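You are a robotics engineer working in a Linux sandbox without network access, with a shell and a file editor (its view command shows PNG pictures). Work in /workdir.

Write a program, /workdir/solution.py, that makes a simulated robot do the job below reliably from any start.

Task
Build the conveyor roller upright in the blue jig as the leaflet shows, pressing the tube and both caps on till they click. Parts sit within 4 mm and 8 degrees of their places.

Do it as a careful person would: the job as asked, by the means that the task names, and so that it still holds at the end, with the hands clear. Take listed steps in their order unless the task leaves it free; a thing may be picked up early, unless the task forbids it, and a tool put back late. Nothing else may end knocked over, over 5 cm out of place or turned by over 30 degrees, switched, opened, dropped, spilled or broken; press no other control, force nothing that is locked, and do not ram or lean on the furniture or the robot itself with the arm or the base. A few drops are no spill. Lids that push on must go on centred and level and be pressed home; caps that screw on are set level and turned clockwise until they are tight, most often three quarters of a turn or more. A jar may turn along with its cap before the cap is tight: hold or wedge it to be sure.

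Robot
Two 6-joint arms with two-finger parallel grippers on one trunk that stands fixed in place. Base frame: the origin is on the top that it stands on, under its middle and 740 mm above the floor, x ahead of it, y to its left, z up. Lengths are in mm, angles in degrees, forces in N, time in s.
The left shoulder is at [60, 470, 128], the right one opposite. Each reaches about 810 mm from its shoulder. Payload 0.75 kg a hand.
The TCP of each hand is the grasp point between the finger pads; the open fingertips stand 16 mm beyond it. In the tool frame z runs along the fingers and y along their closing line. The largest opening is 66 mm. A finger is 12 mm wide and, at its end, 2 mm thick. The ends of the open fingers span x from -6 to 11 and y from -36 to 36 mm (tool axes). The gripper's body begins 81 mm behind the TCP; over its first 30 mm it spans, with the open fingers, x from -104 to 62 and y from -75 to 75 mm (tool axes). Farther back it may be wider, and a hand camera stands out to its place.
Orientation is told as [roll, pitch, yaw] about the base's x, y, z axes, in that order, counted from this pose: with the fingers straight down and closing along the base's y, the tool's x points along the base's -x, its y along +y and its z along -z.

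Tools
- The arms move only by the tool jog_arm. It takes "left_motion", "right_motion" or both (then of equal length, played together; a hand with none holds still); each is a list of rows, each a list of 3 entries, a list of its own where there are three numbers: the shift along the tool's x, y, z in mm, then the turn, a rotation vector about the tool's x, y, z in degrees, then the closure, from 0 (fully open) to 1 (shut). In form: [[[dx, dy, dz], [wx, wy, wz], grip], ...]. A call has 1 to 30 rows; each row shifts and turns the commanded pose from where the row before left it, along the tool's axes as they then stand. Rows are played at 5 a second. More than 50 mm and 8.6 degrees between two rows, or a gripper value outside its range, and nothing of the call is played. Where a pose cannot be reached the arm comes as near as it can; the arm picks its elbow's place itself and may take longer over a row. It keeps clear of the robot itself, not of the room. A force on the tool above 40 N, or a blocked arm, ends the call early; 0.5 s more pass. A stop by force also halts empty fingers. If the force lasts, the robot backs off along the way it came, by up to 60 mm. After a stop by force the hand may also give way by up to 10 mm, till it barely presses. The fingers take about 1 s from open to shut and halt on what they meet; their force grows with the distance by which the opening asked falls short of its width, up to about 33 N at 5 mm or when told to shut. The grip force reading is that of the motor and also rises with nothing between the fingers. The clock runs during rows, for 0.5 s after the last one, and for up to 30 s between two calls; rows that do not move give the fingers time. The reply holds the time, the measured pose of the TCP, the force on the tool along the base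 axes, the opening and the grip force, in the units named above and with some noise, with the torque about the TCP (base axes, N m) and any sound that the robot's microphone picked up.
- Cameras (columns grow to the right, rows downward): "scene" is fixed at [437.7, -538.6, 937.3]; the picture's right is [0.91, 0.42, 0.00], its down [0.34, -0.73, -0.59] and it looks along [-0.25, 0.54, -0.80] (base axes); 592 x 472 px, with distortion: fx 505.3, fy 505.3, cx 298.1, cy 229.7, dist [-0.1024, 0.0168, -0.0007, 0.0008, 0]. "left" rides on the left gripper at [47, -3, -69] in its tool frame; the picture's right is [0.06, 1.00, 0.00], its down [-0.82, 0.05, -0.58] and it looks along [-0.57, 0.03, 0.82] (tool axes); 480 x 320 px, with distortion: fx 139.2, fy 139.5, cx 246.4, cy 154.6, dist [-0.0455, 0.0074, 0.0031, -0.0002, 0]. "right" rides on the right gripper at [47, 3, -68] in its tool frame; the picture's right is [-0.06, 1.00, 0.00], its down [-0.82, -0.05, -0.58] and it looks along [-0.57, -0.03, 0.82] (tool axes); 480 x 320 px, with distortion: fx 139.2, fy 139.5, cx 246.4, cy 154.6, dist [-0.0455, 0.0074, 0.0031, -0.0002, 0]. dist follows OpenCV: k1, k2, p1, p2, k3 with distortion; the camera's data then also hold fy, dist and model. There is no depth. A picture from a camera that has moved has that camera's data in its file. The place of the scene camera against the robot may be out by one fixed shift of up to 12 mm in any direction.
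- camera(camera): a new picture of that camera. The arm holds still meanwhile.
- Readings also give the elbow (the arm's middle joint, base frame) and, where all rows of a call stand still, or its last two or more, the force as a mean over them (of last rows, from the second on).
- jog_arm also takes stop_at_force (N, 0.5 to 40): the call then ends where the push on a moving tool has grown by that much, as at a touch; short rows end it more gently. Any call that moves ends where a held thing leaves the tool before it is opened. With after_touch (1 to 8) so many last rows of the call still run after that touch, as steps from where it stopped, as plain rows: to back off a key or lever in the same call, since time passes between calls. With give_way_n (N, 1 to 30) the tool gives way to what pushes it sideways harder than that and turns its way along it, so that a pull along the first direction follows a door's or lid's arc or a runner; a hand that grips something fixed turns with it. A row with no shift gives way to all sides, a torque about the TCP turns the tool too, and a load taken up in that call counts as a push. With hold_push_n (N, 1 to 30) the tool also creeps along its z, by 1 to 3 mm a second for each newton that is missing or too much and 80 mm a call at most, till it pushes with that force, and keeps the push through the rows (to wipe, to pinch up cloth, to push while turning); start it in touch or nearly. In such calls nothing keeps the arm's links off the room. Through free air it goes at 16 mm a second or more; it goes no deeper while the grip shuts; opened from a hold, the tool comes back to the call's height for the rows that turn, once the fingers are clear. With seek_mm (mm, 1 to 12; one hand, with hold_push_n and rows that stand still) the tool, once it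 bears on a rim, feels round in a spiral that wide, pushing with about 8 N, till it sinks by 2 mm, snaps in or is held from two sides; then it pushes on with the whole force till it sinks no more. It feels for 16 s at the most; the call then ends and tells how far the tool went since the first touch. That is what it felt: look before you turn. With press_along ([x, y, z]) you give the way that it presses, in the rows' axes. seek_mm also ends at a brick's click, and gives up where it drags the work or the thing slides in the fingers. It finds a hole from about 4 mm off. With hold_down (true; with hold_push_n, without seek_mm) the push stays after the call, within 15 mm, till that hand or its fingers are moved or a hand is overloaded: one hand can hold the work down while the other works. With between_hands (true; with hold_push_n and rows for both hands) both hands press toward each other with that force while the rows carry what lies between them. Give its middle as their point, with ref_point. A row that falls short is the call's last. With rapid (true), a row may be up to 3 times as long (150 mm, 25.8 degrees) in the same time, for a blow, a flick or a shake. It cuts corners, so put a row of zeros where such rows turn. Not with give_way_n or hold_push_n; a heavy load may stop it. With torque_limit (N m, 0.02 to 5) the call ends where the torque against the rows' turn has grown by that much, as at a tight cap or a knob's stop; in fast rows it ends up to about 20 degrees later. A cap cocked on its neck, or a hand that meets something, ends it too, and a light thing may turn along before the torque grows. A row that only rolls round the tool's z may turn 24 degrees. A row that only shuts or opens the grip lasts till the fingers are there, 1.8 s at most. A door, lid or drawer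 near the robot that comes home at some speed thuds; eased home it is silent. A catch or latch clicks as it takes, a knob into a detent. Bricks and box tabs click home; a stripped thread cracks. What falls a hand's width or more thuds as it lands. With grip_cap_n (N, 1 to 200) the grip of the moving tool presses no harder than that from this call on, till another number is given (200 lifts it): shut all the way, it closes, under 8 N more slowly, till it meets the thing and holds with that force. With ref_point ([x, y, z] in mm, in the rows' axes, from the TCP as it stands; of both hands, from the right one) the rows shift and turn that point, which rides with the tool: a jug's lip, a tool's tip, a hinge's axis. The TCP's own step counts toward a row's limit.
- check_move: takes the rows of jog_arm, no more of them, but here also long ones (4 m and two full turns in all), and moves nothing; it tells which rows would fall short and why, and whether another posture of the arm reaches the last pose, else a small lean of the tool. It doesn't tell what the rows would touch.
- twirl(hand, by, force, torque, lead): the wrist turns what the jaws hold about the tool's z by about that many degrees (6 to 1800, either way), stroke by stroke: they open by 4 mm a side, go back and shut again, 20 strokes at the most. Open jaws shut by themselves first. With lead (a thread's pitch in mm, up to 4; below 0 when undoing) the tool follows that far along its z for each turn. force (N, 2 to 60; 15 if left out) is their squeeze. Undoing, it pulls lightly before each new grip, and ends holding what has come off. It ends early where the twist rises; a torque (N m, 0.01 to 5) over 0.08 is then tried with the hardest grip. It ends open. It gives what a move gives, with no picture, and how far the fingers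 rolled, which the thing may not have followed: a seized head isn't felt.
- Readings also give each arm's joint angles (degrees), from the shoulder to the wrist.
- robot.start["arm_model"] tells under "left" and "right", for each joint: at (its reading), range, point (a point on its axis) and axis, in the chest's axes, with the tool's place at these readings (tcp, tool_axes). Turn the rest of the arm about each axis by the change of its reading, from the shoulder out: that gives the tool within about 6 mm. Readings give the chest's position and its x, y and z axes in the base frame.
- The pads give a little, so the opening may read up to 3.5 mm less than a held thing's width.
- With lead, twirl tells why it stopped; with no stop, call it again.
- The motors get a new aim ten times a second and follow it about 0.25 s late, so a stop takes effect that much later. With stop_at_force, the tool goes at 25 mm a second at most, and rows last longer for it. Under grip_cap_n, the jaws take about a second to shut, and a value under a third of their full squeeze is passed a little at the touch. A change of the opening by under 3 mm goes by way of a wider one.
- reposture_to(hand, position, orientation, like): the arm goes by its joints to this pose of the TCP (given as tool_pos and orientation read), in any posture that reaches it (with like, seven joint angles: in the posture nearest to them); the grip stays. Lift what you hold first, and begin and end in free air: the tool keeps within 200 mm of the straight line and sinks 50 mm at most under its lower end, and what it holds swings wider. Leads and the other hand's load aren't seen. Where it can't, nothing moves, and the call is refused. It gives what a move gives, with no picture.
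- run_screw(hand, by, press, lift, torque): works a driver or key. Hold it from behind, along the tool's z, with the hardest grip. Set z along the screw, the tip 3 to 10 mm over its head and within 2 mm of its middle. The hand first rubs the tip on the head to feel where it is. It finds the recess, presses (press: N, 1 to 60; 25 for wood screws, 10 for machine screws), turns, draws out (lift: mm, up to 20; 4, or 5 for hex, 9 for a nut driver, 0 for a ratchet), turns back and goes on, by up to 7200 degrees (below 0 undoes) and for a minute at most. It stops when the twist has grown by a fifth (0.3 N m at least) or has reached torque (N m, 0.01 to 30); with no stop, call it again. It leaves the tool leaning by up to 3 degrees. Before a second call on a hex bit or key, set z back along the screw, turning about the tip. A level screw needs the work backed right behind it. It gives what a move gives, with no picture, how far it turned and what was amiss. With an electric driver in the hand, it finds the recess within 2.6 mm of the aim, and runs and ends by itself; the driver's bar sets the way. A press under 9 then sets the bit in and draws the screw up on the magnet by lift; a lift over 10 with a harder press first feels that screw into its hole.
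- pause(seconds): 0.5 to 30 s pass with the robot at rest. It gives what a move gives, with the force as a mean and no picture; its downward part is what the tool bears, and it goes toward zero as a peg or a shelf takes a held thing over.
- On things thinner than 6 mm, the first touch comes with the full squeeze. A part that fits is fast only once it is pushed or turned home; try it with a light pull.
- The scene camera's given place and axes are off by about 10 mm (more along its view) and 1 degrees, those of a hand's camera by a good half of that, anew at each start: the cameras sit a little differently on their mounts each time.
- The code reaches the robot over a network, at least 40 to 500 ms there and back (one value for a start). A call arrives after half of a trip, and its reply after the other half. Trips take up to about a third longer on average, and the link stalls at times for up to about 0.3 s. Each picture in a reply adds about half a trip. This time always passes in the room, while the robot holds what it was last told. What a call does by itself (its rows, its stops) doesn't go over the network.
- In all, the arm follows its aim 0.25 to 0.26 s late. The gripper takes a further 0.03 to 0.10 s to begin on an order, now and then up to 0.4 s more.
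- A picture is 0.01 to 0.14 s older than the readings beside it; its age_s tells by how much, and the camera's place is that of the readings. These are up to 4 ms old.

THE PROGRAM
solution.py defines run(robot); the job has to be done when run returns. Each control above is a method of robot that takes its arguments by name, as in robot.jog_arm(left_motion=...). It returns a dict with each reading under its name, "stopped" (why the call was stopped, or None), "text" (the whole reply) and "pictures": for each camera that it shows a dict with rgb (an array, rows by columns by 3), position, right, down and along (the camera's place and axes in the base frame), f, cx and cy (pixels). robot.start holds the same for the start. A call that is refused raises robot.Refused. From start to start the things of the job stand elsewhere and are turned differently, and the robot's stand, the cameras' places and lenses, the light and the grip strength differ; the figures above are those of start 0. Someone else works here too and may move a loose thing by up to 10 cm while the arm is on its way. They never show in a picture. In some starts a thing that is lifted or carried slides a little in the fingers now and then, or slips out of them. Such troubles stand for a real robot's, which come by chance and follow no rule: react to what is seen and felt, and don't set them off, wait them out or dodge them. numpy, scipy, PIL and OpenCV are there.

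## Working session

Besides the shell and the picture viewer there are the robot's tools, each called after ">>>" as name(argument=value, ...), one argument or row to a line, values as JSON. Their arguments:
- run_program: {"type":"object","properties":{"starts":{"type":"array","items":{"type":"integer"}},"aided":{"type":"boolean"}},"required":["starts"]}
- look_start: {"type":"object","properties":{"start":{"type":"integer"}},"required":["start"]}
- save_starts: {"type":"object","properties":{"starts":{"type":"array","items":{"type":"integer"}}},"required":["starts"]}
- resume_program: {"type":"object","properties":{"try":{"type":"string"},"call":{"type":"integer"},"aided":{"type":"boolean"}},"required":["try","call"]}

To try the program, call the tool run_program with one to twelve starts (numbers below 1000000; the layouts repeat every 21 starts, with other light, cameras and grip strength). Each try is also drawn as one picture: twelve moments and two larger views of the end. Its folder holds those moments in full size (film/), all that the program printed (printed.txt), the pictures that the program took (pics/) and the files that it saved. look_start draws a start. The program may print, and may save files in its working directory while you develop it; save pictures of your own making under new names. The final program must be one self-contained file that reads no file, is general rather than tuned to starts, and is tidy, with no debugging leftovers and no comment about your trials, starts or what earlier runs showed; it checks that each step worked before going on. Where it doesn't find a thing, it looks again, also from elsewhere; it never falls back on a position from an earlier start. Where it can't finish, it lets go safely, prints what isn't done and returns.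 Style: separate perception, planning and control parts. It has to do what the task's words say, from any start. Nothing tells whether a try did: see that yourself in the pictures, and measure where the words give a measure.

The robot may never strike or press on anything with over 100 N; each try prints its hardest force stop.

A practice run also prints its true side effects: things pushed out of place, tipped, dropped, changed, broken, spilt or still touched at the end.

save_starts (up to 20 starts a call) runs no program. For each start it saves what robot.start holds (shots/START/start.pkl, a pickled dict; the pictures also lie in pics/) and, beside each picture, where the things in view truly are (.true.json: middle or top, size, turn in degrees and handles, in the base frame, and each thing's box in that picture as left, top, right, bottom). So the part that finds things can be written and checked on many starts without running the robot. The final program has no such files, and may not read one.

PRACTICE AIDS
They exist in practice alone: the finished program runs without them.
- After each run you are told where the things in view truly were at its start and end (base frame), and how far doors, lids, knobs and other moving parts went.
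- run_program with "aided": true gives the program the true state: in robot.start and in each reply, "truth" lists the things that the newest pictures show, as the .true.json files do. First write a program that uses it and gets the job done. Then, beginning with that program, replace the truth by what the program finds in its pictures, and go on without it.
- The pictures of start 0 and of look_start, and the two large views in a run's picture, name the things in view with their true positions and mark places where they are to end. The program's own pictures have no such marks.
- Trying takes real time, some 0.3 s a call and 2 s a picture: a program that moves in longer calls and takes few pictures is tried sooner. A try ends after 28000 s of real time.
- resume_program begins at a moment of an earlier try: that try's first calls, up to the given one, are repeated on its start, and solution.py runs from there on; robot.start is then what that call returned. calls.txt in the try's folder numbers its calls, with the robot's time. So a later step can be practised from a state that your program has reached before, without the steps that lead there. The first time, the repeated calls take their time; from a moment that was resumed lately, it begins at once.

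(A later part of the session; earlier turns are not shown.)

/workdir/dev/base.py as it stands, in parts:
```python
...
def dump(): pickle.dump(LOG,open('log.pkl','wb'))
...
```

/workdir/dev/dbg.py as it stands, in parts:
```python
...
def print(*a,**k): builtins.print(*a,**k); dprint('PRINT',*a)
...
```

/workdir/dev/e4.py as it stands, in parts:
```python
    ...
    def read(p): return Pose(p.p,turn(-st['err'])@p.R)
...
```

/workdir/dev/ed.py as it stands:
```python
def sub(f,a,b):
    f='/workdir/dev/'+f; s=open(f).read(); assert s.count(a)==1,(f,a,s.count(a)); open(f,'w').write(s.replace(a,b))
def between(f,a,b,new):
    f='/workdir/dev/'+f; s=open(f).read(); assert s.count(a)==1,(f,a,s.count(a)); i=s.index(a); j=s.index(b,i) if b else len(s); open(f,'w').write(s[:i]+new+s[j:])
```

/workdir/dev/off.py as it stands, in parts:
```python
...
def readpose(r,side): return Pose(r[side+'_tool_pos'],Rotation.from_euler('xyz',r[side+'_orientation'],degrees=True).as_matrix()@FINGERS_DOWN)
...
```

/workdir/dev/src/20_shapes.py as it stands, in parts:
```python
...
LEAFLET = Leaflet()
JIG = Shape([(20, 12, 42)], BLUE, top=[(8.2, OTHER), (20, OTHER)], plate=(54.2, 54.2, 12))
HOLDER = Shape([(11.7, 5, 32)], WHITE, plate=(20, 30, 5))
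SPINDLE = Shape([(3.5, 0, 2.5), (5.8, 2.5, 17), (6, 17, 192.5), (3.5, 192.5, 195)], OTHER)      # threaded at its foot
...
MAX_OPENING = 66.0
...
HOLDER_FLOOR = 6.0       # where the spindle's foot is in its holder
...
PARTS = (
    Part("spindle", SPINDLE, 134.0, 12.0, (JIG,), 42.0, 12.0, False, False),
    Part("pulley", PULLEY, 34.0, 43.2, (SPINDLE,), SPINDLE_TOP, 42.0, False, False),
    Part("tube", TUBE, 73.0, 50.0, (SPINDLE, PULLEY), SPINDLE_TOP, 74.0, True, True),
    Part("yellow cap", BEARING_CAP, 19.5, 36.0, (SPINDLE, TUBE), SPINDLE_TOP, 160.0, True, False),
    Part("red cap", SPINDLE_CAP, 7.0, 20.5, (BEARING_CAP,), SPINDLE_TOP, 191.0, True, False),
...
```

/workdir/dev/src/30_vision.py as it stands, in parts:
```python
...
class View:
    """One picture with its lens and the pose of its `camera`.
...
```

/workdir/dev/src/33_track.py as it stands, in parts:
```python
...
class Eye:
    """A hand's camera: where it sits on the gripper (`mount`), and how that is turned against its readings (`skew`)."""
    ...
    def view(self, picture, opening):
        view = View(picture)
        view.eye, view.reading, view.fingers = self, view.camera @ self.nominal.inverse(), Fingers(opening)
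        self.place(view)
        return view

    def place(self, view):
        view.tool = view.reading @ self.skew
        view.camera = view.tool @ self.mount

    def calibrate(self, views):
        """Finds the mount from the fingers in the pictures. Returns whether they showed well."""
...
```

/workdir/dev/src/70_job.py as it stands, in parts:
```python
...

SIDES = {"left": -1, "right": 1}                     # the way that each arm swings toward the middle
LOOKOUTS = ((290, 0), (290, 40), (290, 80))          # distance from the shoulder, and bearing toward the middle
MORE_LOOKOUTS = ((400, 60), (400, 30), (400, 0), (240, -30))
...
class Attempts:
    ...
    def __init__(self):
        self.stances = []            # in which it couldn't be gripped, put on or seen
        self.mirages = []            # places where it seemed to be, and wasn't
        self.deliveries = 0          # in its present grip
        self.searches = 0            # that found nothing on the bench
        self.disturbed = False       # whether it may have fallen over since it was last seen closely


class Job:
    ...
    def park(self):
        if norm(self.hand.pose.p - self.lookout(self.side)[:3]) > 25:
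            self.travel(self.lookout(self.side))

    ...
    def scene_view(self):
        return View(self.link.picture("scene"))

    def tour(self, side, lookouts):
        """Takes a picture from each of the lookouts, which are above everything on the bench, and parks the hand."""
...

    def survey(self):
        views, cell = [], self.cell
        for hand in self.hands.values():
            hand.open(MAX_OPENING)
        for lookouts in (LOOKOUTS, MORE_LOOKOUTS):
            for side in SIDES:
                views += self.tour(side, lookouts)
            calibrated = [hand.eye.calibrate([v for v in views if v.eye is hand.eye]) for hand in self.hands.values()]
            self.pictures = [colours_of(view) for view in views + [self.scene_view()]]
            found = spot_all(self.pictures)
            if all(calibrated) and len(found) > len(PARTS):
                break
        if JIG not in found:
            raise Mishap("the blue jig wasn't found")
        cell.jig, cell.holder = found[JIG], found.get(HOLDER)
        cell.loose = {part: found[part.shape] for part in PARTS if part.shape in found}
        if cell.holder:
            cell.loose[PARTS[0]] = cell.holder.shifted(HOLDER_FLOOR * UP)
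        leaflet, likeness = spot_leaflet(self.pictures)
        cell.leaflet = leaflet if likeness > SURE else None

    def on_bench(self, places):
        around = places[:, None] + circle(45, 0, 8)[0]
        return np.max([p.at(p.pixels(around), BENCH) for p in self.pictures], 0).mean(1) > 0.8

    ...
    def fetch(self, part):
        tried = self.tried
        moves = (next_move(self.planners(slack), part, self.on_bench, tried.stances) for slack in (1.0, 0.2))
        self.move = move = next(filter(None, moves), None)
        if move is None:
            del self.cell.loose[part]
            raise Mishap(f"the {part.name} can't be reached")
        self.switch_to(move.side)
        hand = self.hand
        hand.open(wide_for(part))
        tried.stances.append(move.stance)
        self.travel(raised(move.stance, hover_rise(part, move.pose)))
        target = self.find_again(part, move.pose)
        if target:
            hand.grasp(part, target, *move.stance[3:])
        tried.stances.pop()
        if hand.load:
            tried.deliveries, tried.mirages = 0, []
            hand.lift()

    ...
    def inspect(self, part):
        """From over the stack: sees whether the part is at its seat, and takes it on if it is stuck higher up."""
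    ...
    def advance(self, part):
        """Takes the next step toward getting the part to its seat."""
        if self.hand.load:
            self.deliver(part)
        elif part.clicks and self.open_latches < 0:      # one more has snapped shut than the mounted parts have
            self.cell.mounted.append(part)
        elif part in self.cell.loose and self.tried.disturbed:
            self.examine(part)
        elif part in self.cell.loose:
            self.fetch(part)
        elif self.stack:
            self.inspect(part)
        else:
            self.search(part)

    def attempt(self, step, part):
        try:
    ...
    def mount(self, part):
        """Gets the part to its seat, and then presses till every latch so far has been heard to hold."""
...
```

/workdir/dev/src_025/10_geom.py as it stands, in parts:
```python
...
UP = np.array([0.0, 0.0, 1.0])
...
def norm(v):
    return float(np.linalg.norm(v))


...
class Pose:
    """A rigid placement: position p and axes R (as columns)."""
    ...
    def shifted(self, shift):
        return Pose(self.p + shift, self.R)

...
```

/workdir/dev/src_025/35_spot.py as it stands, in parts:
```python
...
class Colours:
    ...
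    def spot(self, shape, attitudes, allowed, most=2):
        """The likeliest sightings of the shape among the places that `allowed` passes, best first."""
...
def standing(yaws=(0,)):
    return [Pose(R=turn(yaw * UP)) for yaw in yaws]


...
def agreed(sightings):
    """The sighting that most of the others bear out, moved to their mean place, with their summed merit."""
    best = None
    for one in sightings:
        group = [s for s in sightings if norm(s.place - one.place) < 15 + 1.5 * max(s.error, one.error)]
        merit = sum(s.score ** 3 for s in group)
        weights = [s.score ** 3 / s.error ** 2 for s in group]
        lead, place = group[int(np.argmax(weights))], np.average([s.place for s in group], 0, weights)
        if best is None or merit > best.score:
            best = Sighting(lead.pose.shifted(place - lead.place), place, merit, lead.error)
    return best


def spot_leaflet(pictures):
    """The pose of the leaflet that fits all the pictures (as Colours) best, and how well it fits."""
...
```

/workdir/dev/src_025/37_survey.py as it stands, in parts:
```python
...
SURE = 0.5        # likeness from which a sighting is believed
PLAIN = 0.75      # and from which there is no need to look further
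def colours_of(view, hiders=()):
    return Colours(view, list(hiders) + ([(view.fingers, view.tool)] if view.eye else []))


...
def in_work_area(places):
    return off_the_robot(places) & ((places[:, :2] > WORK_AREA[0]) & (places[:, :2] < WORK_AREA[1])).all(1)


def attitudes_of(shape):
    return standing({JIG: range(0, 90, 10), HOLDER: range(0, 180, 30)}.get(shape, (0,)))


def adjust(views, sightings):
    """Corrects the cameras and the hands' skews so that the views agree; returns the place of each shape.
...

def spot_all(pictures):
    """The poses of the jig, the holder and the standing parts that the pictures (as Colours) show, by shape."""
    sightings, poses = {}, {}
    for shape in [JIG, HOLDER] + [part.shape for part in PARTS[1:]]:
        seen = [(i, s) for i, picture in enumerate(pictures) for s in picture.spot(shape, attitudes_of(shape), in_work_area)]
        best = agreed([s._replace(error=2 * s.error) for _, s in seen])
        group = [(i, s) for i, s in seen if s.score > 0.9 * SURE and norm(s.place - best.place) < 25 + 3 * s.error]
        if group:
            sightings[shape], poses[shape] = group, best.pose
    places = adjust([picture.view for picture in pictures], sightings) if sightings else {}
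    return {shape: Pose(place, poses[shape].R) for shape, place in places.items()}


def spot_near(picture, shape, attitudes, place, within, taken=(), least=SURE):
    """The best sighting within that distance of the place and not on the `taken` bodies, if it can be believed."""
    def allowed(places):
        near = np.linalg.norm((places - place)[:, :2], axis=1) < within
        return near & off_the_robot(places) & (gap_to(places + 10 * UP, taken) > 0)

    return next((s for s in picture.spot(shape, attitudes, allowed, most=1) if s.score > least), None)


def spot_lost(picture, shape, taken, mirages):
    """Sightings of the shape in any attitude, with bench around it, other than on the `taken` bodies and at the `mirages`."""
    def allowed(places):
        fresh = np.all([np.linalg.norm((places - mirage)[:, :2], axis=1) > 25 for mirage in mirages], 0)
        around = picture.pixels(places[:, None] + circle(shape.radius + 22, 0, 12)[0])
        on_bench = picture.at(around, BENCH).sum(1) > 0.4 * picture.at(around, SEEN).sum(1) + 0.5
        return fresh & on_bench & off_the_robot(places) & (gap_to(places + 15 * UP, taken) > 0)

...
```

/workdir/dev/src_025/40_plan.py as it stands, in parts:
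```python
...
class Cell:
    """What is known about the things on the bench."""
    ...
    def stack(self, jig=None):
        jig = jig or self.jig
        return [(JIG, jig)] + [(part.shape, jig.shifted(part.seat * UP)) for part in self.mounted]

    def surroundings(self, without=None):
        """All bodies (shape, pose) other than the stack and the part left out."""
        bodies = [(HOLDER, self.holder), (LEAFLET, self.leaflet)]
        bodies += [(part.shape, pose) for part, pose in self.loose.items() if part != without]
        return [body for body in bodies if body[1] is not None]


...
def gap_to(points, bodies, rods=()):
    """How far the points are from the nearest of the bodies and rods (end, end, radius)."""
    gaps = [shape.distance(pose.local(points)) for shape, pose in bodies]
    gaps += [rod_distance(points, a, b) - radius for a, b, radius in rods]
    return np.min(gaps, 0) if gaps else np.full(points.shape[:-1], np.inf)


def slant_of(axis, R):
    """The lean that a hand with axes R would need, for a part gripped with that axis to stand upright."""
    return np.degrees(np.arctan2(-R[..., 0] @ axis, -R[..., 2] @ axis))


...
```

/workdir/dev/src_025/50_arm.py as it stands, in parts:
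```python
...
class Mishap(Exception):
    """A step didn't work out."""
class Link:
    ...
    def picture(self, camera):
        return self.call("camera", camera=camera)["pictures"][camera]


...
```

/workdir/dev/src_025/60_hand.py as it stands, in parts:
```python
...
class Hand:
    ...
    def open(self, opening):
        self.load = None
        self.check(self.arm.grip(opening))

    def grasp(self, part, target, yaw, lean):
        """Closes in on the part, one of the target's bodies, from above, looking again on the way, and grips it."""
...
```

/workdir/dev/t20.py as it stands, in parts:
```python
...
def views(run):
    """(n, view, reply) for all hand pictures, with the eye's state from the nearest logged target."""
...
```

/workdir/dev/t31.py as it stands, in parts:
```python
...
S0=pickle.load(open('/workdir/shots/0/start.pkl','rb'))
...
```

View /tmp/m.png

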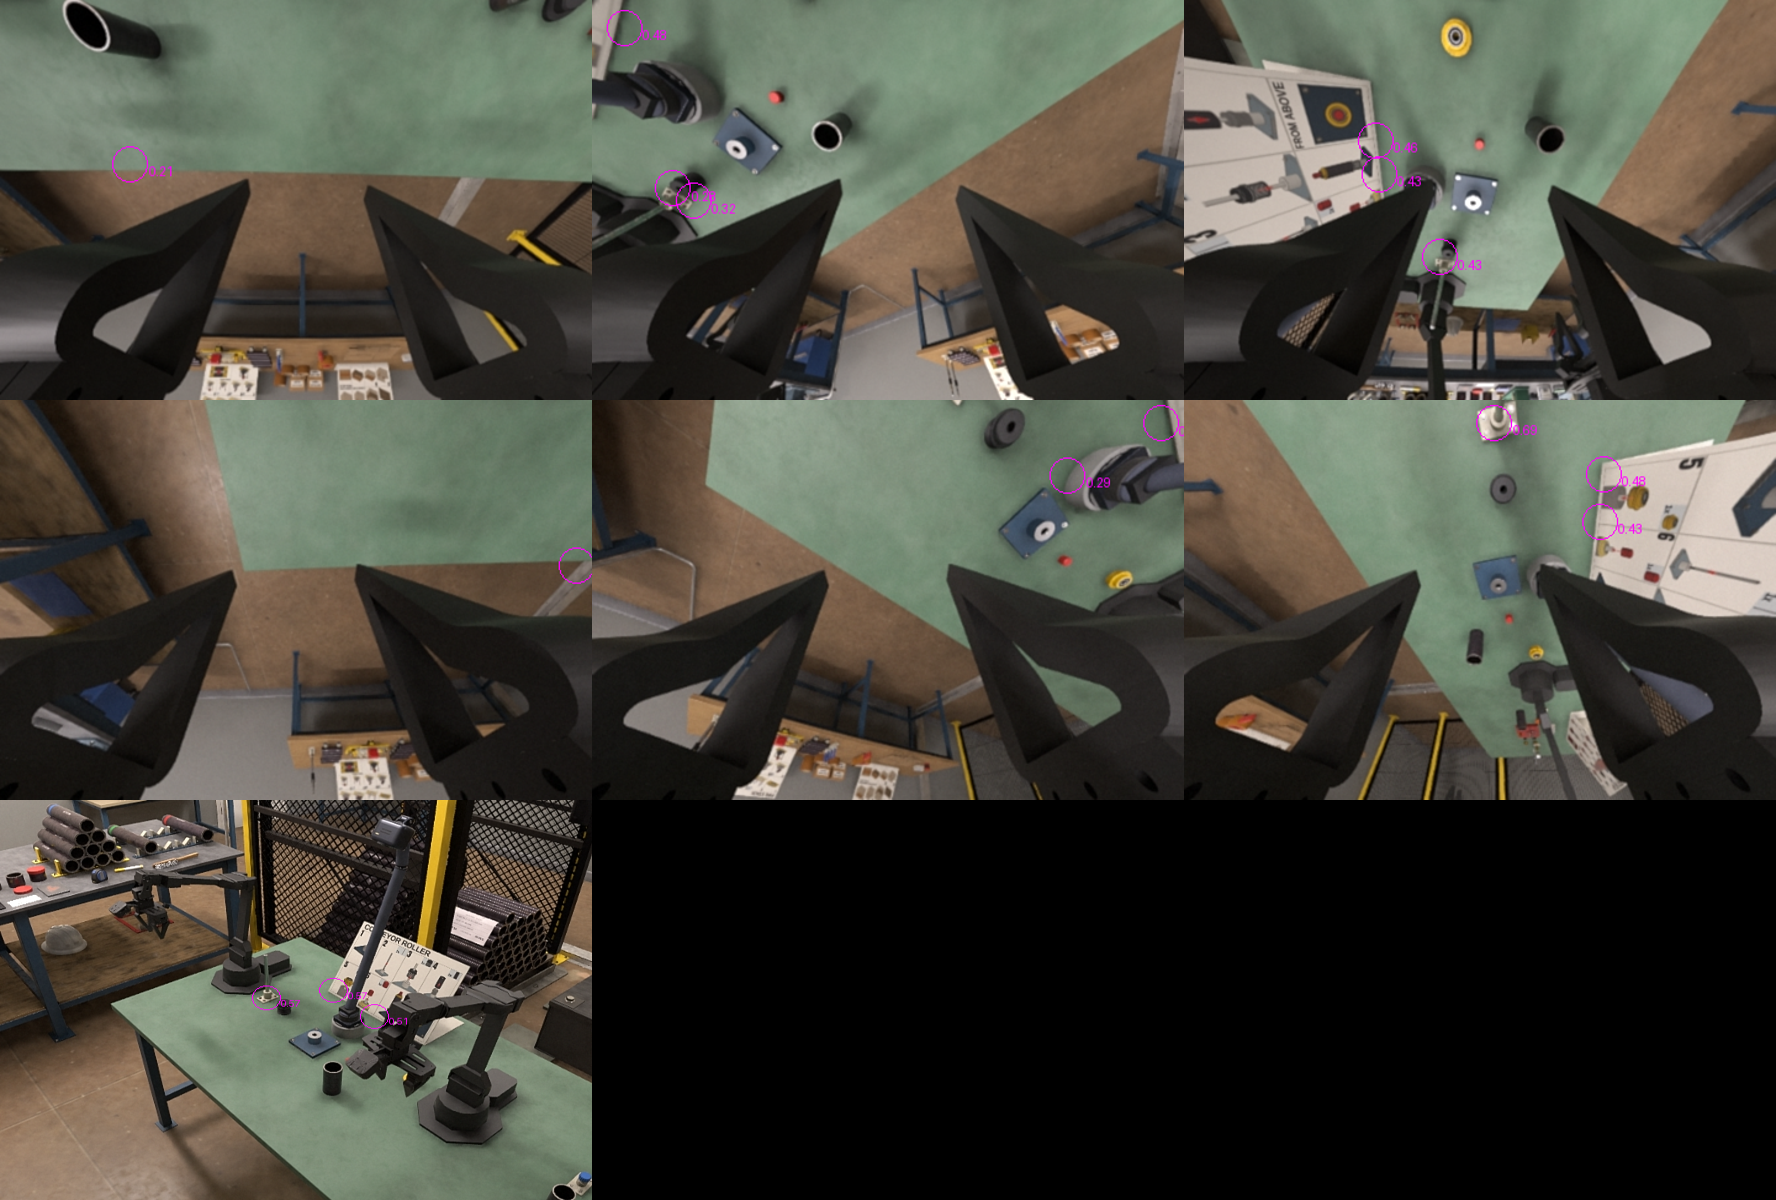

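```bash
cd /workdir/dev; cp -r src src_029; python - <<'EOF'
from ed import *
sub('src/35_spot.py','''        group = [s for s in sightings if norm(s.place - one.place) < 15 + 1.5 * max(s.error, one.error)]
''','''        group = [s for s in sightings if s.error >= one.error and norm(s.place - one.place) < 15 + 1.5 * s.error]
''')
sub('src/37_survey.py','''def attitudes_of(shape):
    return standing({JIG: range(0, 90, 10), HOLDER: range(0, 180, 30)}.get(shape, (0,)))


''','''def away_from(places, mirages):
    return np.all([np.linalg.norm((places - mirage)[:, :2], axis=1) > 25 for mirage in mirages], 0)


''')
between('src/37_survey.py','def spot_all(pictures):','def spot_near(','''def spot_all(pictures):
    """The poses of the jig and the standing parts that the pictures (as Colours) show, by shape."""
    sightings, poses = {}, {}
    for shape in [JIG] + [part.shape for part in PARTS[1:]]:
        attitudes = standing(range(0, 90, 10)) if shape is JIG else standing()
        seen = [(i, s) for i, picture in enumerate(pictures) for s in picture.spot(shape, attitudes, in_work_area)]
        best = agreed([s._replace(error=2 * s.error) for _, s in seen])
        group = [(i, s) for i, s in seen if s.score > 0.9 * SURE and norm(s.place - best.place) < 25 + 3 * s.error]
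        if group:
            sightings[shape], poses[shape] = group, best.pose
    places = adjust([picture.view for picture in pictures], sightings) if sightings else {}
    return {shape: Pose(place, poses[shape].R) for shape, place in places.items()}


def spot_holder(picture, taken, mirages=()):
    """Sightings of the spindle's holder, clear of the `taken` bodies (the leaflet is as white) and of the `mirages`."""
    def allowed(places):
        return away_from(places, mirages) & in_work_area(places) & (gap_to(places, taken) > 25)

    return [s for s in picture.spot(HOLDER, standing(range(0, 180, 30)), allowed) if s.score > 0.8 * SURE]


''')
sub('src/37_survey.py','''        fresh = np.all([np.linalg.norm((places - mirage)[:, :2], axis=1) > 25 for mirage in mirages], 0)
''','')
sub('src/37_survey.py','return fresh & on_bench &','return away_from(places, mirages) & on_bench &')
EOF
cat > t32.py <<'EOF'
# survey perception on logged runs
from t31 import *
import os,copy as _c
def cached(run):
    f=f'/tmp/sv_{run}.pkl'
    log=pickle.load(open(f'/workdir/runs/{run}/log.pkl','rb')); pics=[e for e in log if e[0]=='pic']; eyes={}; views=[]
    for _,n,cam,r in pics:
        if cam=='scene': views.append(View(r['pictures'][cam])); break
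        if cam not in eyes: eyes[cam]=Eye(S0['pictures'][cam],readpose(S0,cam))
        views.append(eyes[cam].view(r['pictures'][cam],66.))
    if os.path.exists(f):
        for k,m in pickle.load(open(f,'rb')).items(): eyes[k].mount=Pose(*m)
        for v in views:
            if v.eye: v.eye.place(v)
    else:
        for e in eyes.values(): e.calibrate([v for v in views if v.eye is e])
        pickle.dump({k:(e.mount.p,e.mount.R) for k,e in eyes.items()},open(f,'wb'))
    truth={}
    for e in pics[:len(views)]:
        for t in e[3].get('truth') or []: truth.setdefault(t['name'].split()[0],np.array(t['centre']))
    return views,truth
if __name__=='__main__':
  for run in sorted(sum([glob.glob(f'/workdir/runs/{p}*') for p in sys.argv[1:]],[])):
    run=os.path.basename(run); views,truth=cached(run)
    pictures=[colours_of(v) for v in views]; found=spot_all(pictures); leaflet,lk=spot_leaflet(pictures)
    taken=[(LEAFLET,leaflet)]+list(found.items())
    ss=[s for p in pictures for s in spot_holder(p,taken)]; b=agreed(ss)
    rest=agreed([s for s in ss if norm(s.place-b.place)>25+2*s.error]) if b else None
    err=[norm((found[p.shape].p-truth[k])[:2]) if p.shape in found and k in truth else -1 for p,k in zip(PARTS[1:],('black','roller','yellow','red'))]
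    print(run,'parts',np.round(err),'leaflet %.2f'%lk,'leaflet' in truth and (leaflet.p-truth['leaflet'])[:2].round(),'holder',b and ((b.place-truth['steel'])[:2].round(),round(b.score,2)),'rival',rest and (rest.place.round(),round(rest.score,2)),flush=True)
EOF
(time python t32.py 029 013 > /tmp/a.txt 2>&1 &  python t32.py 028 021 022 023 024 > /tmp/b.txt 2>&1; wait) ; cat /tmp/a.txt /tmp/b.txt
```

```text
013_start10 parts [2. 1. 2. 4.] leaflet 2.25 [-3.  1.] holder (array([ 0., -5.]), np.float64(1.7)) rival None
013_start11 parts [4. 4. 5. 6.] leaflet 1.83 [-7. -1.] holder (array([-12.,   1.]), np.float64(1.08)) rival (array([489., 473.,   0.]), np.float64(0.08))
013_start12 parts [9. 2. 7. 6.] leaflet 2.39 [1. 8.] holder (array([-5.,  6.]), np.float64(2.47)) rival (array([660., 395.,   0.]), np.float64(0.24))
013_start14 parts [2. 3. 5. 2.] leaflet 1.53 [2. 3.] holder (array([ 5., -1.]), np.float64(2.57)) rival (array([436., 457.,   0.]), np.float64(0.09))
013_start2 parts [4. 5. 3. 4.] leaflet 3.87 [-1.  6.] holder (array([-2.,  4.]), np.float64(1.92)) rival (array([ 339., -358.,    0.]), np.float64(0.13))
013_start3 parts [0. 3. 3. 3.] leaflet 2.30 [-1.  3.] holder (array([-2., -3.]), np.float64(1.96)) rival None
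013_start4 parts [3. 3. 6. 5.] leaflet 1.72 [ 4. -1.] holder (array([-1., 10.]), np.float64(1.86)) rival (array([621., 182.,   0.]), np.float64(0.1))
013_start5 parts [5. 7. 8. 7.] leaflet 3.23 [ 8. -1.] holder (array([3., 3.]), np.float64(2.58)) rival (array([605., 115.,   0.]), np.float64(0.14))
013_start6 parts [3. 2. 2. 1.] leaflet 2.62 [ 0. -1.] holder (array([-2.,  2.]), np.float64(2.66)) rival (array([ 229., -380.,    0.]), np.float64(0.1))
013_start7 parts [2. 1. 3. 3.] leaflet 3.45 [-1.  3.] holder (array([1., 1.]), np.float64(1.67)) rival (array([590., 315.,   0.]), np.float64(0.26))
013_start8 parts [4. 6. 5. 6.] leaflet 1.70 [ 0. 10.] holder (array([10.,  9.]), np.float64(0.53)) rival (array([504., 513.,   0.]), np.float64(0.08))
013_start9 parts [3. 2. 4. 3.] leaflet 2.21 [ 0. -2.] holder (array([-4.,  9.]), np.float64(2.6)) rival (array([512., -67.,   0.]), np.float64(0.21))
029_start52 parts [1. 5. 4. 0.] leaflet 1.99 [ 2. -9.] holder (array([3., 1.]), np.float64(1.82)) rival (array([120., 600.,   0.]), np.float64(0.11))
029_start53 parts [3. 3. 6. 6.] leaflet 2.27 [-7. -1.] holder (array([3., 0.]), np.float64(0.71)) rival None
029_start54 parts [14.  3.  7.  6.] leaflet 1.97 [1. 8.] holder (array([-2.,  7.]), np.float64(2.16)) rival (array([ 313., -306.,    0.]), np.float64(0.13))
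029_start55 parts [4. 5. 2. 4.] leaflet 2.02 [ 0. -5.] holder (array([9., 3.]), np.float64(1.06)) rival (array([485., 502.,   0.]), np.float64(0.07))
029_start56 parts [4. 3. 8. 5.] leaflet 1.64 [-3. -7.] holder (array([ 5., -5.]), np.float64(1.25)) rival (array([436., 508.,   0.]), np.float64(0.08))
029_start57 parts [4. 2. 3. 3.] leaflet 3.55 [-4.  3.] holder (array([-2.,  2.]), np.float64(2.03)) rival (array([ 331., -359.,    0.]), np.float64(0.11))
029_start58 parts [3. 1. 2. 9.] leaflet 3.80 [-4.  2.] holder (array([-3., -1.]), np.float64(2.59)) rival (array([640., 440.,   0.]), np.float64(0.22))
029_start59 parts [2. 2. 1. 2.] leaflet 2.24 [ 0. -2.] holder (array([10.,  2.]), np.float64(2.25)) rival (array([-128., -300.,    0.]), np.float64(0.14))
029_start60 parts [6. 4. 1. 2.] leaflet 1.79 [-2.  1.] holder (array([-5.,  5.]), np.float64(3.46)) rival (array([ 339., -343.,    0.]), np.float64(0.13))
029_start61 parts [5. 3. 3. 4.] leaflet 2.02 [ 5. -9.] holder (array([ 5., -3.]), np.float64(3.42)) rival (array([ 332., -375.,    0.]), np.float64(0.11))
029_start62 parts [4. 3. 4. 4.] leaflet 2.24 [-5.  2.] holder (array([-5.,  5.]), np.float64(2.6)) rival (array([ 325., -331.,    0.]), np.float64(0.22))
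029_start63 parts [4. 3. 3. 5.] leaflet 1.67 [ 0. -6.] holder (array([1., 3.]), np.float64(1.37)) rival (array([446., 505.,   0.]), np.float64(0.08))
021_start11 parts [4. 4. 5. 6.] leaflet 2.03 [-7. -1.] holder (array([-13.,   3.]), np.float64(1.04)) rival (array([488., 485.,   0.]), np.float64(0.07))
021_start12 parts [4. 2. 3. 3.] leaflet 2.47 [1. 3.] holder (array([-1.,  5.]), np.float64(2.59)) rival (array([654., 380.,   0.]), np.float64(0.25))
021_start2 parts [5. 5. 3. 5.] leaflet 3.75 [-1.  6.] holder (array([-0.,  2.]), np.float64(2.0)) rival (array([ 326., -361.,    0.]), np.float64(0.11))
021_start6 parts [4. 3. 1. 1.] leaflet 2.70 [ 0. -1.] holder (array([-2.,  2.]), np.float64(2.84)) rival (array([ 233., -356.,    0.]), np.float64(0.09))
021_start7 parts [4. 2. 1. 2.] leaflet 3.40 [-1.  3.] holder (array([-1., -2.]), np.float64(1.81)) rival (array([586., 316.,   0.]), np.float64(0.23))
021_start8 parts [5. 6. 7. 7.] leaflet 1.72 [ 0. 10.] holder (array([ 6., 13.]), np.float64(0.64)) rival (array([504., 513.,   0.]), np.float64(0.07))
022_start10 parts [2. 3. 3. 3.] leaflet 2.39 [-3.  1.] holder (array([ 1., -4.]), np.float64(1.82)) rival None
022_start12 parts [3. 3. 6. 4.] leaflet 2.50 [1. 3.] holder (array([-5.,  4.]), np.float64(2.59)) rival (array([662., 394.,   0.]), np.float64(0.24))
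022_start3 parts [1. 3. 3. 4.] leaflet 2.14 [ 4. -2.] holder (array([-1., -4.]), np.float64(2.13)) rival None
022_start4 parts [4. 3. 8. 6.] leaflet 1.91 [ 9. -1.] holder (array([-2.,  9.]), np.float64(1.78)) rival (array([ 322., -373.,    0.]), np.float64(0.11))
023_start1 parts [7. 8. 9. 5.] leaflet 2.50 [-6. -4.] holder (array([-9.,  2.]), np.float64(1.97)) rival (array([ 265., -273.,    0.]), np.float64(0.18))
023_start10 parts [2. 0. 2. 3.] leaflet 2.04 [-3.  1.] holder (array([ 1., -3.]), np.float64(1.73)) rival None
023_start3 parts [1. 3. 3. 2.] leaflet 2.17 [-1. -2.] holder (array([-2., -4.]), np.float64(2.02)) rival None
024_start1 parts [7. 7. 7. 5.] leaflet 3.04 [-6. -4.] holder (array([-8.,  1.]), np.float64(1.82)) rival (array([ 252., -263.,    0.]), np.float64(0.17))
024_start12 parts [5. 1. 4. 3.] leaflet 2.48 [6. 8.] holder (array([-1.,  5.]), np.float64(2.19)) rival (array([664., 385.,   0.]), np.float64(0.24))
024_start3 parts [1. 3. 3. 2.] leaflet 2.30 [-1.  3.] holder (array([-1., -4.]), np.float64(2.11)) rival None
024_start4 parts [2. 2. 3. 2.] leaflet 1.86 [ 4. -1.] holder (array([-0., 13.]), np.float64(1.85)) rival (array([ 327., -374.,    0.]), np.float64(0.11))
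028_start40 parts [6. 0. 6. 2.] leaflet 1.70 [ 0. -9.] holder (array([-0., -3.]), np.float64(2.63)) rival (array([ 319., -360.,    0.]), np.float64(0.21))
028_start41 parts [3. 2. 3. 4.] leaflet 2.67 [0. 7.] holder (array([-6.,  8.]), np.float64(2.95)) rival (array([680., 159.,   0.]), np.float64(0.08))
028_start42 parts [2. 1. 1. 2.] leaflet 2.08 [ 0. -1.] holder (array([ 5., -2.]), np.float64(1.52)) rival (array([450., 495.,   0.]), np.float64(0.08))
028_start43 parts [8. 7. 9. 5.] leaflet 2.72 [-6. -4.] holder (array([-8.,  2.]), np.float64(3.1)) rival (array([581., 138.,   0.]), np.float64(0.28))
028_start44 parts [5. 6. 3. 6.] leaflet 3.92 [-1.  1.] holder (array([-5.,  5.]), np.float64(2.56)) rival (array([ 352., -334.,    0.]), np.float64(0.22))
028_start45 parts [1. 1. 4. 5.] leaflet 2.10 [-1. -2.] holder (array([-2., -5.]), np.float64(2.28)) rival None
028_start46 parts [5. 2. 5. 3.] leaflet 2.39 [-1. -6.] holder (array([ 0., -1.]), np.float64(2.59)) rival (array([ 329., -367.,    0.]), np.float64(0.12))
028_start47 parts [6. 7. 9. 5.] leaflet 2.78 [3. 4.] holder (array([-1.,  6.]), np.float64(2.18)) rival (array([ 484., -140.,    0.]), np.float64(0.11))
028_start48 parts [1. 2. 1. 2.] leaflet 2.53 [ 0. -6.] holder (array([0., 1.]), np.float64(2.5)) rival (array([635., 233.,   0.]), np.float64(0.12))
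028_start49 parts [5. 1. 4. 1.] leaflet 2.80 [-1.  3.] holder (array([-4.,  4.]), np.float64(2.45)) rival (array([668., 434.,   0.]), np.float64(0.15))
028_start50 parts [6. 7. 6. 5.] leaflet 1.41 [0. 0.] holder (array([14., 12.]), np.float64(0.61)) rival (array([501., 507.,   0.]), np.float64(0.07))
028_start51 parts [5. 5. 3. 6.] leaflet 2.67 [-5. -2.] holder (array([-6.,  3.]), np.float64(1.89)) rival (array([677., 443.,   0.]), np.float64(0.31))
real	5m28.895s
user	5m26.336s
sys	0m2.213s
```

```bash
cd /workdir/dev; python - <<'EOF'
from ed import *
sub('src/37_survey.py','''def away_from(places, mirages):
    return np.all([np.linalg.norm((places - mirage)[:, :2], axis=1) > 25 for mirage in mirages], 0)


''','')
between('src/37_survey.py','def spot_holder(','def spot_near(','''def spot_holder(pictures, taken):
    """The pose of the spindle's holder, clear of the `taken` bodies (the leaflet is as white), or None."""
    def allowed(places):
        return in_work_area(places) & (gap_to(places, taken) > 25)

    best = agreed([s for picture in pictures for s in picture.spot(HOLDER, standing(range(0, 180, 30)), allowed)])
    return best.pose if best and best.score > PLAIN ** 3 else None


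''')
sub('src/37_survey.py','''    def allowed(places):
        around = picture''','''    def allowed(places):
        fresh = np.all([np.linalg.norm((places - mirage)[:, :2], axis=1) > 25 for mirage in mirages], 0)
        around = picture''')
sub('src/37_survey.py','return away_from(places, mirages) & on_bench &','return fresh & on_bench &')
sub('src/70_job.py','LOOKOUTS = ((290, 0), (290, 40), (290, 80))          # distance from the shoulder, and bearing toward the middle',
 'LOOKOUTS = ((290, 0), (290, 40), (290, 80), (200, 75))      # distance from the shoulder, bearing toward the middle')
sub('src/70_job.py','SIDES = {"left": -1, "right": 1}                     # the way','SIDES = {"left": -1, "right": 1}      # the way')
between('src/70_job.py','    def survey(self):','    def on_bench(','''    def survey(self, thorough=False):
        """Calibrates the cameras and maps the bench, from more lookouts if something is missing."""
        views = []
        for hand in self.hands.values():
            hand.open(MAX_OPENING)
        for lookouts in (LOOKOUTS, MORE_LOOKOUTS):
            for side in SIDES:
                views += self.tour(side, lookouts)
            calibrated = [hand.eye.calibrate([v for v in views if v.eye is hand.eye]) for hand in self.hands.values()]
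            self.pictures = [colours_of(view) for view in views + [self.scene_view()]]
            self.cell = map_cell(self.pictures)
            if all(calibrated) and self.cell.jig and len(self.cell.loose) == len(PARTS) and not thorough:
                return
        if not self.cell.jig:
            raise Mishap("the blue jig wasn't found")

''')
sub('src/37_survey.py','def spot_near(','''def map_cell(pictures):
    """What the pictures (as Colours) show of the bench before the work has begun."""
    cell, found = Cell(), spot_all(pictures)
    leaflet, likeness = spot_leaflet(pictures)
    cell.jig, cell.leaflet = found.get(JIG), leaflet if likeness > SURE else None
    cell.loose = {part: found[part.shape] for part in PARTS if part.shape in found}
    cell.holder = spot_holder(pictures, cell.surroundings() + (cell.stack() if cell.jig else []))
    if cell.holder:
        cell.loose[PARTS[0]] = cell.holder.shifted(HOLDER_FLOOR * UP)
    return cell


def spot_near(''')
EOF
grep -n "class Cell" -A 20 src/40_plan.py; grep -n "gap_to" src/3*.py
```

```text
23:class Cell:
24-    """What is known about the things on the bench."""
25-
26-    def __init__(self):
27-        self.jig = self.holder = self.leaflet = None
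28-        self.loose = {}              # part: its pose, for the parts that lie about
29-        self.mounted = []            # the parts that are home in the jig
30-
31-    def stack(self, jig=None):
32-        jig = jig or self.jig
33-        return [(JIG, jig)] + [(part.shape, jig.shifted(part.seat * UP)) for part in self.mounted]
34-
35-    def surroundings(self, without=None):
36-        """All bodies (shape, pose) other than the stack and the part left out."""
37-        bodies = [(HOLDER, self.holder), (LEAFLET, self.leaflet)]
38-        bodies += [(part.shape, pose) for part, pose in self.loose.items() if part != without]
39-        return [body for body in bodies if body[1] is not None]
40-
41-
42-def rod_distance(points, a, b):
43-    share = np.clip((points - a) @ (b - a) / ((b - a) @ (b - a)), 0, 1)
src/37_survey.py:76:        return in_work_area(places) & (gap_to(places, taken) > 25)
src/37_survey.py:98:        return near & off_the_robot(places) & (gap_to(places + 10 * UP, taken) > 0)
src/37_survey.py:109:        return fresh & on_bench & off_the_robot(places) & (gap_to(places + 15 * UP, taken) > 0)
```

```bash
cd /workdir/dev; python - <<'EOF'
from ed import *
s=open('src/40_plan.py').read()
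i=s.index('class Cell:'); j=s.index('def slant_of(')
block=s[i:j]; open('src/40_plan.py','w').write(s[:i]+s[j:])
open('src/20_shapes.py','a').write('\n\n'+block.rstrip()+'\n')
between('src/37_survey.py','def map_cell(','def spot_near(','''def map_cell(pictures):
    """What the pictures (as Colours) show of the bench before the work has begun, or None if the jig is missing."""
    cell, found = Cell(), spot_all(pictures)
    if JIG not in found:
        return None
    leaflet, likeness = spot_leaflet(pictures)
    cell.jig, cell.leaflet = found[JIG], leaflet if likeness > SURE else None
    cell.loose = {part: found[part.shape] for part in PARTS if part.shape in found}
    cell.holder = spot_holder(pictures, cell.surroundings() + cell.stack())
    if cell.holder:
        cell.loose[PARTS[0]] = cell.holder.shifted(HOLDER_FLOOR * UP)
    return cell


''')
between('src/70_job.py','            self.cell = map_cell(self.pictures)','    def on_bench(','''            cell = map_cell(self.pictures)
            if all(calibrated) and cell and len(cell.loose) == len(PARTS) and not thorough:
                break
        if not cell:
            raise Mishap("the blue jig wasn't found")
        self.cell = cell

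''')
sub('src/70_job.py','''        self.disturbed = False       # whether''','''        self.touched = False         # whether the fingers have been down at it
        self.disturbed = False       # whether''')
sub('src/70_job.py','''        if target:
            hand.grasp(''','''        if target:
            tried.touched = True
            hand.grasp(''')
sub('src/70_job.py','''            self.inspect(part)
        else:''','''            self.inspect(part)
        elif part.shape is SPINDLE and not self.tried.touched:      # it is in its holder, wherever that is
            self.park()
            self.survey(thorough=True)
        else:''')
sub('src/70_job.py','''            del self.cell.loose[part]
            raise Mishap(f"the {part.name} can't be reached")''','''            del self.cell.loose[part]
            raise Mishap(f"the {part.name} can't be reached")''')
EOF
tail -45 src/20_shapes.py; grep -n "PRINT\|^==\|plan\|!!" ../runs/029_start61/debug.txt | cut -c1-220 | head -30
```

```text
SPINDLE_TOP = 207.0      # above the bench, once it stands in the jig
OVER_STACK = SPINDLE_TOP + 36      # height of a hand whose fingertips are clear of the stack
HOLDER_FLOOR = 6.0       # where the spindle's foot is in its holder

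# A part is gripped with the fingertips `tips` above its foot, where it is `width` across. On its way down it has
# to find the `gates` of some shapes, the first of them `entry` above the bench; its foot is home at the height `seat`.
Part = namedtuple("Part", "name shape tips width gates entry seat clicks reversible")
PARTS = (
    Part("spindle", SPINDLE, 134.0, 12.0, (JIG,), 42.0, 12.0, False, False),
    Part("pulley", PULLEY, 34.0, 43.2, (SPINDLE,), SPINDLE_TOP, 42.0, False, False),
    Part("tube", TUBE, 73.0, 50.0, (SPINDLE, PULLEY), SPINDLE_TOP, 74.0, True, True),
    Part("yellow cap", BEARING_CAP, 19.5, 36.0, (SPINDLE, TUBE), SPINDLE_TOP, 160.0, True, False),
    Part("red cap", SPINDLE_CAP, 7.0, 20.5, (BEARING_CAP,), SPINDLE_TOP, 191.0, True, False),
)


class Cell:
    """What is known about the things on the bench."""

    def __init__(self):
        self.jig = self.holder = self.leaflet = None
        self.loose = {}              # part: its pose, for the parts that lie about
        self.mounted = []            # the parts that are home in the jig

    def stack(self, jig=None):
        jig = jig or self.jig
        return [(JIG, jig)] + [(part.shape, jig.shifted(part.seat * UP)) for part in self.mounted]

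    def surroundings(self, without=None):
        """All bodies (shape, pose) other than the stack and the part left out."""
        bodies = [(HOLDER, self.holder), (LEAFLET, self.leaflet)]
        bodies += [(part.shape, pose) for part, pose in self.loose.items() if part != without]
        return [body for body in bodies if body[1] is not None]


def rod_distance(points, a, b):
    share = np.clip((points - a) @ (b - a) / ((b - a) @ (b - a)), 0, 1)
    return np.linalg.norm(points - a - share[..., None] * (b - a), axis=-1)


def gap_to(points, bodies, rods=()):
    """How far the points are from the nearest of the bodies and rods (end, end, radius)."""
    gaps = [shape.distance(pose.local(points)) for shape, pose in bodies]
    gaps += [rod_distance(points, a, b) - radius for a, b, radius in rods]
    return np.min(gaps, 0) if gaps else np.full(points.shape[:-1], np.inf)
19:== fetch spindle left real 86 truth ([488.0, 375.0, 104.0], 0)
20:  plan ('left', 0.2, array([496.2, 368.5, 156.6, -15. ,   5. ]), True) pose [494.1 369.1   6. ] [0. 0. 1.]
49:== deliver spindle left real 132 truth ([488.0, 375.0, 199.0], 0)
78:== inspect spindle left real 169 truth ([237.0, 201.0, 110.0], 0)
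80:== fetch pulley left real 171 truth ([110.0, 287.0, 23.0], 0)
81:  plan ('left', 0.3, array([114.9, 285.5,  50. , -75. ,   0. ]), True) pose [114.1 288.4   0. ] [0. 0. 1.]
102:== deliver pulley left real 202 truth ([48.0, 304.0, 70.0], 0)
103:   !!SLIP at [53.9, 311.0, 180.8] [347.5, -472.4, 330.4]
104:   !! jog_arm call 85 t 145.2 stopped stopped in row 8 (left hand): the held thing left the tool; the commanded pose is now the measured one heard None
105:PRINT Trying again: the pulley left the fingers.
109:== search pulley left real 211 truth ([-6.0, 352.0, 24.0], 84)
115:== examine pulley left real 234 truth ([-6.0, 352.0, 24.0], 84)
123:PRINT Trying again: the pulley isn't where it seemed to be.
127:== search pulley left real 269 truth ([-6.0, 352.0, 24.0], 84)
149:== examine pulley left real 350 truth ([-6.0, 352.0, 24.0], 84)
154:PRINT Trying again: the pulley isn't where it seemed to be.
158:== search pulley right real 364 truth ([-6.0, 352.0, 24.0], 84)
178:== examine pulley right real 439 truth ([-6.0, 352.0, 24.0], 84)
191:== fetch pulley left real 459 truth ([-6.0, 352.0, 24.0], 84)
192:  plan None pose [ 27.7 353.5  22.7] [-0.9  0.3  0.1]
193:  plan None pose [ 27.7 353.5  22.7] [-0.9  0.3  0.1]
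194:PRINT Trying again: the pulley can't be reached.
198:== search pulley left real 521 truth ([-6.0, 352.0, 24.0], 84)
208:== examine pulley left real 556 truth ([-6.0, 352.0, 24.0], 84)
219:== fetch pulley left real 574 truth ([-6.0, 352.0, 24.0], 84)
220:  plan None pose [ 34.3 358.4  22.7] [-0.9  0.3  0.1]
221:  plan None pose [ 34.3 358.4  22.7] [-0.9  0.3  0.1]
222:PRINT Trying again: the pulley can't be reached.
226:== search pulley left real 623 truth ([-6.0, 352.0, 24.0], 84)
246:== examine pulley left real 704 truth ([-6.0, 352.0, 24.0], 84)
```

```bash
cd /workdir/runs; for d in 008* 009* 01[0-3]* 02*; do f=$d/debug.txt; [ -f $f ] || continue; awk -v d=$d '/!!SLIP|!!DROP/{ev=$0; want=1} want&&/^== (search|examine|fetch)/{print d, ev, "->", $3,$4, substr($0,index($0,"truth")); want=0}' $f; done | cut -c1-200; for d in 012* 02[1-4]*; do echo $d $(grep -c "PRINT Trying" $d/debug.txt) $(grep "PRINT" $d/debug.txt | tail -1); done
```

```text
013_start14    !!SLIP at [23.1, 213.8, 61.6] [354.2, -470.4, 328.0] -> yellow cap truth ([31.0, 225.0, 14.0], 0)
013_start5    !!SLIP at [65.3, -133.3, 137.9] [347.2, -471.3, 338.9] -> yellow cap truth ([52.0, -139.0, 14.0], 0)
022_start10    !!DROP at [ 253.4 -179.5  145.7   33.6   49.9] -> pulley right truth ([312.0, -157.0, 23.0], 0)
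022_start10    !!DROP at [267.4 178.9 176.7 -71.9  70.9] -> tube left truth ([240.0, 258.0, 50.0], 180)
022_start10    !!DROP at [262.2 234.8 123.5 -77.6  47.9] -> yellow cap truth ([324.0, 83.0, 14.0], 180)
022_start12    !!DROP at [413.5 417.8 181.7  -5.7  27.1] -> pulley left truth ([463.0, 244.0, 24.0], 84)
022_start3    !!DROP at [ 115.1 -178.2  176.6 -291.1  -16.6] -> pulley right truth ([89.0, -249.0, 24.0], 84)
022_start4    !!DROP at [341.7 338.5 137.9 -32.4  26.3] -> pulley left truth ([437.0, 269.0, 23.0], 180)
023_start1    !!DROP at [553.  316.2 291.5 -30.8  44.4] -> spindle left truth ([519.0, 189.0, 6.0], 90)
023_start3    !!DROP at [ 330.6 -332.1  388.2   67.9   47.3] -> spindle right truth ([325.0, -335.0, 6.0], 90)
024_start1    !!DROP at [554.2 317.1 289.5 -30.9  40.3] -> spindle left truth ([505.0, 228.0, 6.0], 90)
024_start1    !!DROP at [296.5 369.5 178.2 -22.9  44.4] -> pulley left truth ([336.0, 338.0, 23.0], 0)
024_start1    !!DROP at [107.7 144.9 247.  -61.9  43.1] -> tube left truth ([130.0, 110.0, 50.0], 0)
024_start12    !!DROP at [451.4 462.  306.9  10.2  53.3] -> spindle left truth ([444.0, 819.0, 6.0], 90)
024_start3    !!DROP at [ 332.1 -332.   389.    67.3   48.2] -> spindle right truth ([336.0, -317.0, 6.0], 90)
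024_start3    !!DROP at [ 116.1 -178.8  178.  -291.8  -16.8] -> pulley right truth ([132.0, -357.0, 24.0], 84)
024_start3    !!DROP at [  32.5 -162.5  226.6 -273.6  -21.5] -> tube right truth ([35.0, -144.0, 25.0], 90)
024_start3    !!DROP at [245.8 154.4 131.5  94.8  55.9] -> yellow cap truth ([233.0, 310.0, 14.0], 180)
024_start3    !!DROP at [ 549.2 -197.4  136.5   46.7   49. ] -> red cap truth ([506.0, -256.0, 10.0], 0)
024_start4    !!DROP at [474.8 457.6 294.5 -15.9  37.8] -> spindle left truth ([431.0, 467.0, 6.0], 90)
024_start4    !!SLIP at [366.4, 483.6, 185.3] [345.8, -471.5, 334.7] -> spindle left truth ([403.0, 480.0, 6.0], 90)
024_start4    !!DROP at [341.4 338.7 137.3 -32.4  26.4] -> pulley left truth ([392.0, 302.0, 23.0], 0)
024_start4    !!DROP at [324.  288.9 247.2   6.7 -28.3] -> tube left truth ([340.0, 293.0, 25.0], 90)
024_start4    !!DROP at [186.6 -46.4 145.8 -88.7  35.7] -> yellow cap truth ([178.0, -115.0, 14.0], 0)
024_start4    !!DROP at [ 139.6  173.5  120.3 -142.6  -46.7] -> red cap truth ([113.0, 144.0, 10.0], 180)
029_start61    !!SLIP at [53.9, 311.0, 180.8] [347.5, -472.4, 330.4] -> pulley left truth ([-6.0, 352.0, 24.0], 84)
029_start63    !!SLIP at [166.5, -67.0, 277.3] [341.4, -467.8, 336.5] -> tube left truth ([167.0, -111.0, 50.0], 0)
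012_start0 2 PRINT Trying again: the camera doesn't show what was expected.
012_start1 2 PRINT Trying again: the camera doesn't show what was expected.
012_start13 0
012_start2 1 PRINT Trying again: the tube left the fingers.
021_start11 1 PRINT The roller is built.
021_start12 17 PRINT Giving up, as the pulley couldn't be mounted. Not mounted: pulley, tube, yellow cap, red cap.
021_start2 0 PRINT The roller is built.
021_start6 0 PRINT The roller is built.
021_start7 1 PRINT The roller is built.
021_start8 0 PRINT The roller is built.
022_start10 20 PRINT Giving up, as the yellow cap couldn't be mounted. Not mounted: yellow cap, red cap.
022_start12 11 PRINT Giving up, as the pulley couldn't be mounted. Not mounted: pulley, tube, yellow cap, red cap.
022_start3 26 PRINT Going on, though there is no clear way.
022_start4 9 PRINT Giving up, as the pulley couldn't be mounted. Not mounted: pulley, tube, yellow cap, red cap.
023_start1 8 PRINT The roller is built.
023_start10 1 PRINT The roller is built.
023_start3 16 PRINT The roller is built.
024_start1 49 PRINT Giving up, as the yellow cap couldn't be mounted. Not mounted: yellow cap, red cap.
024_start12 10 PRINT Giving up, as the spindle couldn't be mounted. Not mounted: spindle, pulley, tube, yellow cap, red cap.
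024_start3 9 PRINT The roller is built.
024_start4 8 PRINT The roller is built.
```

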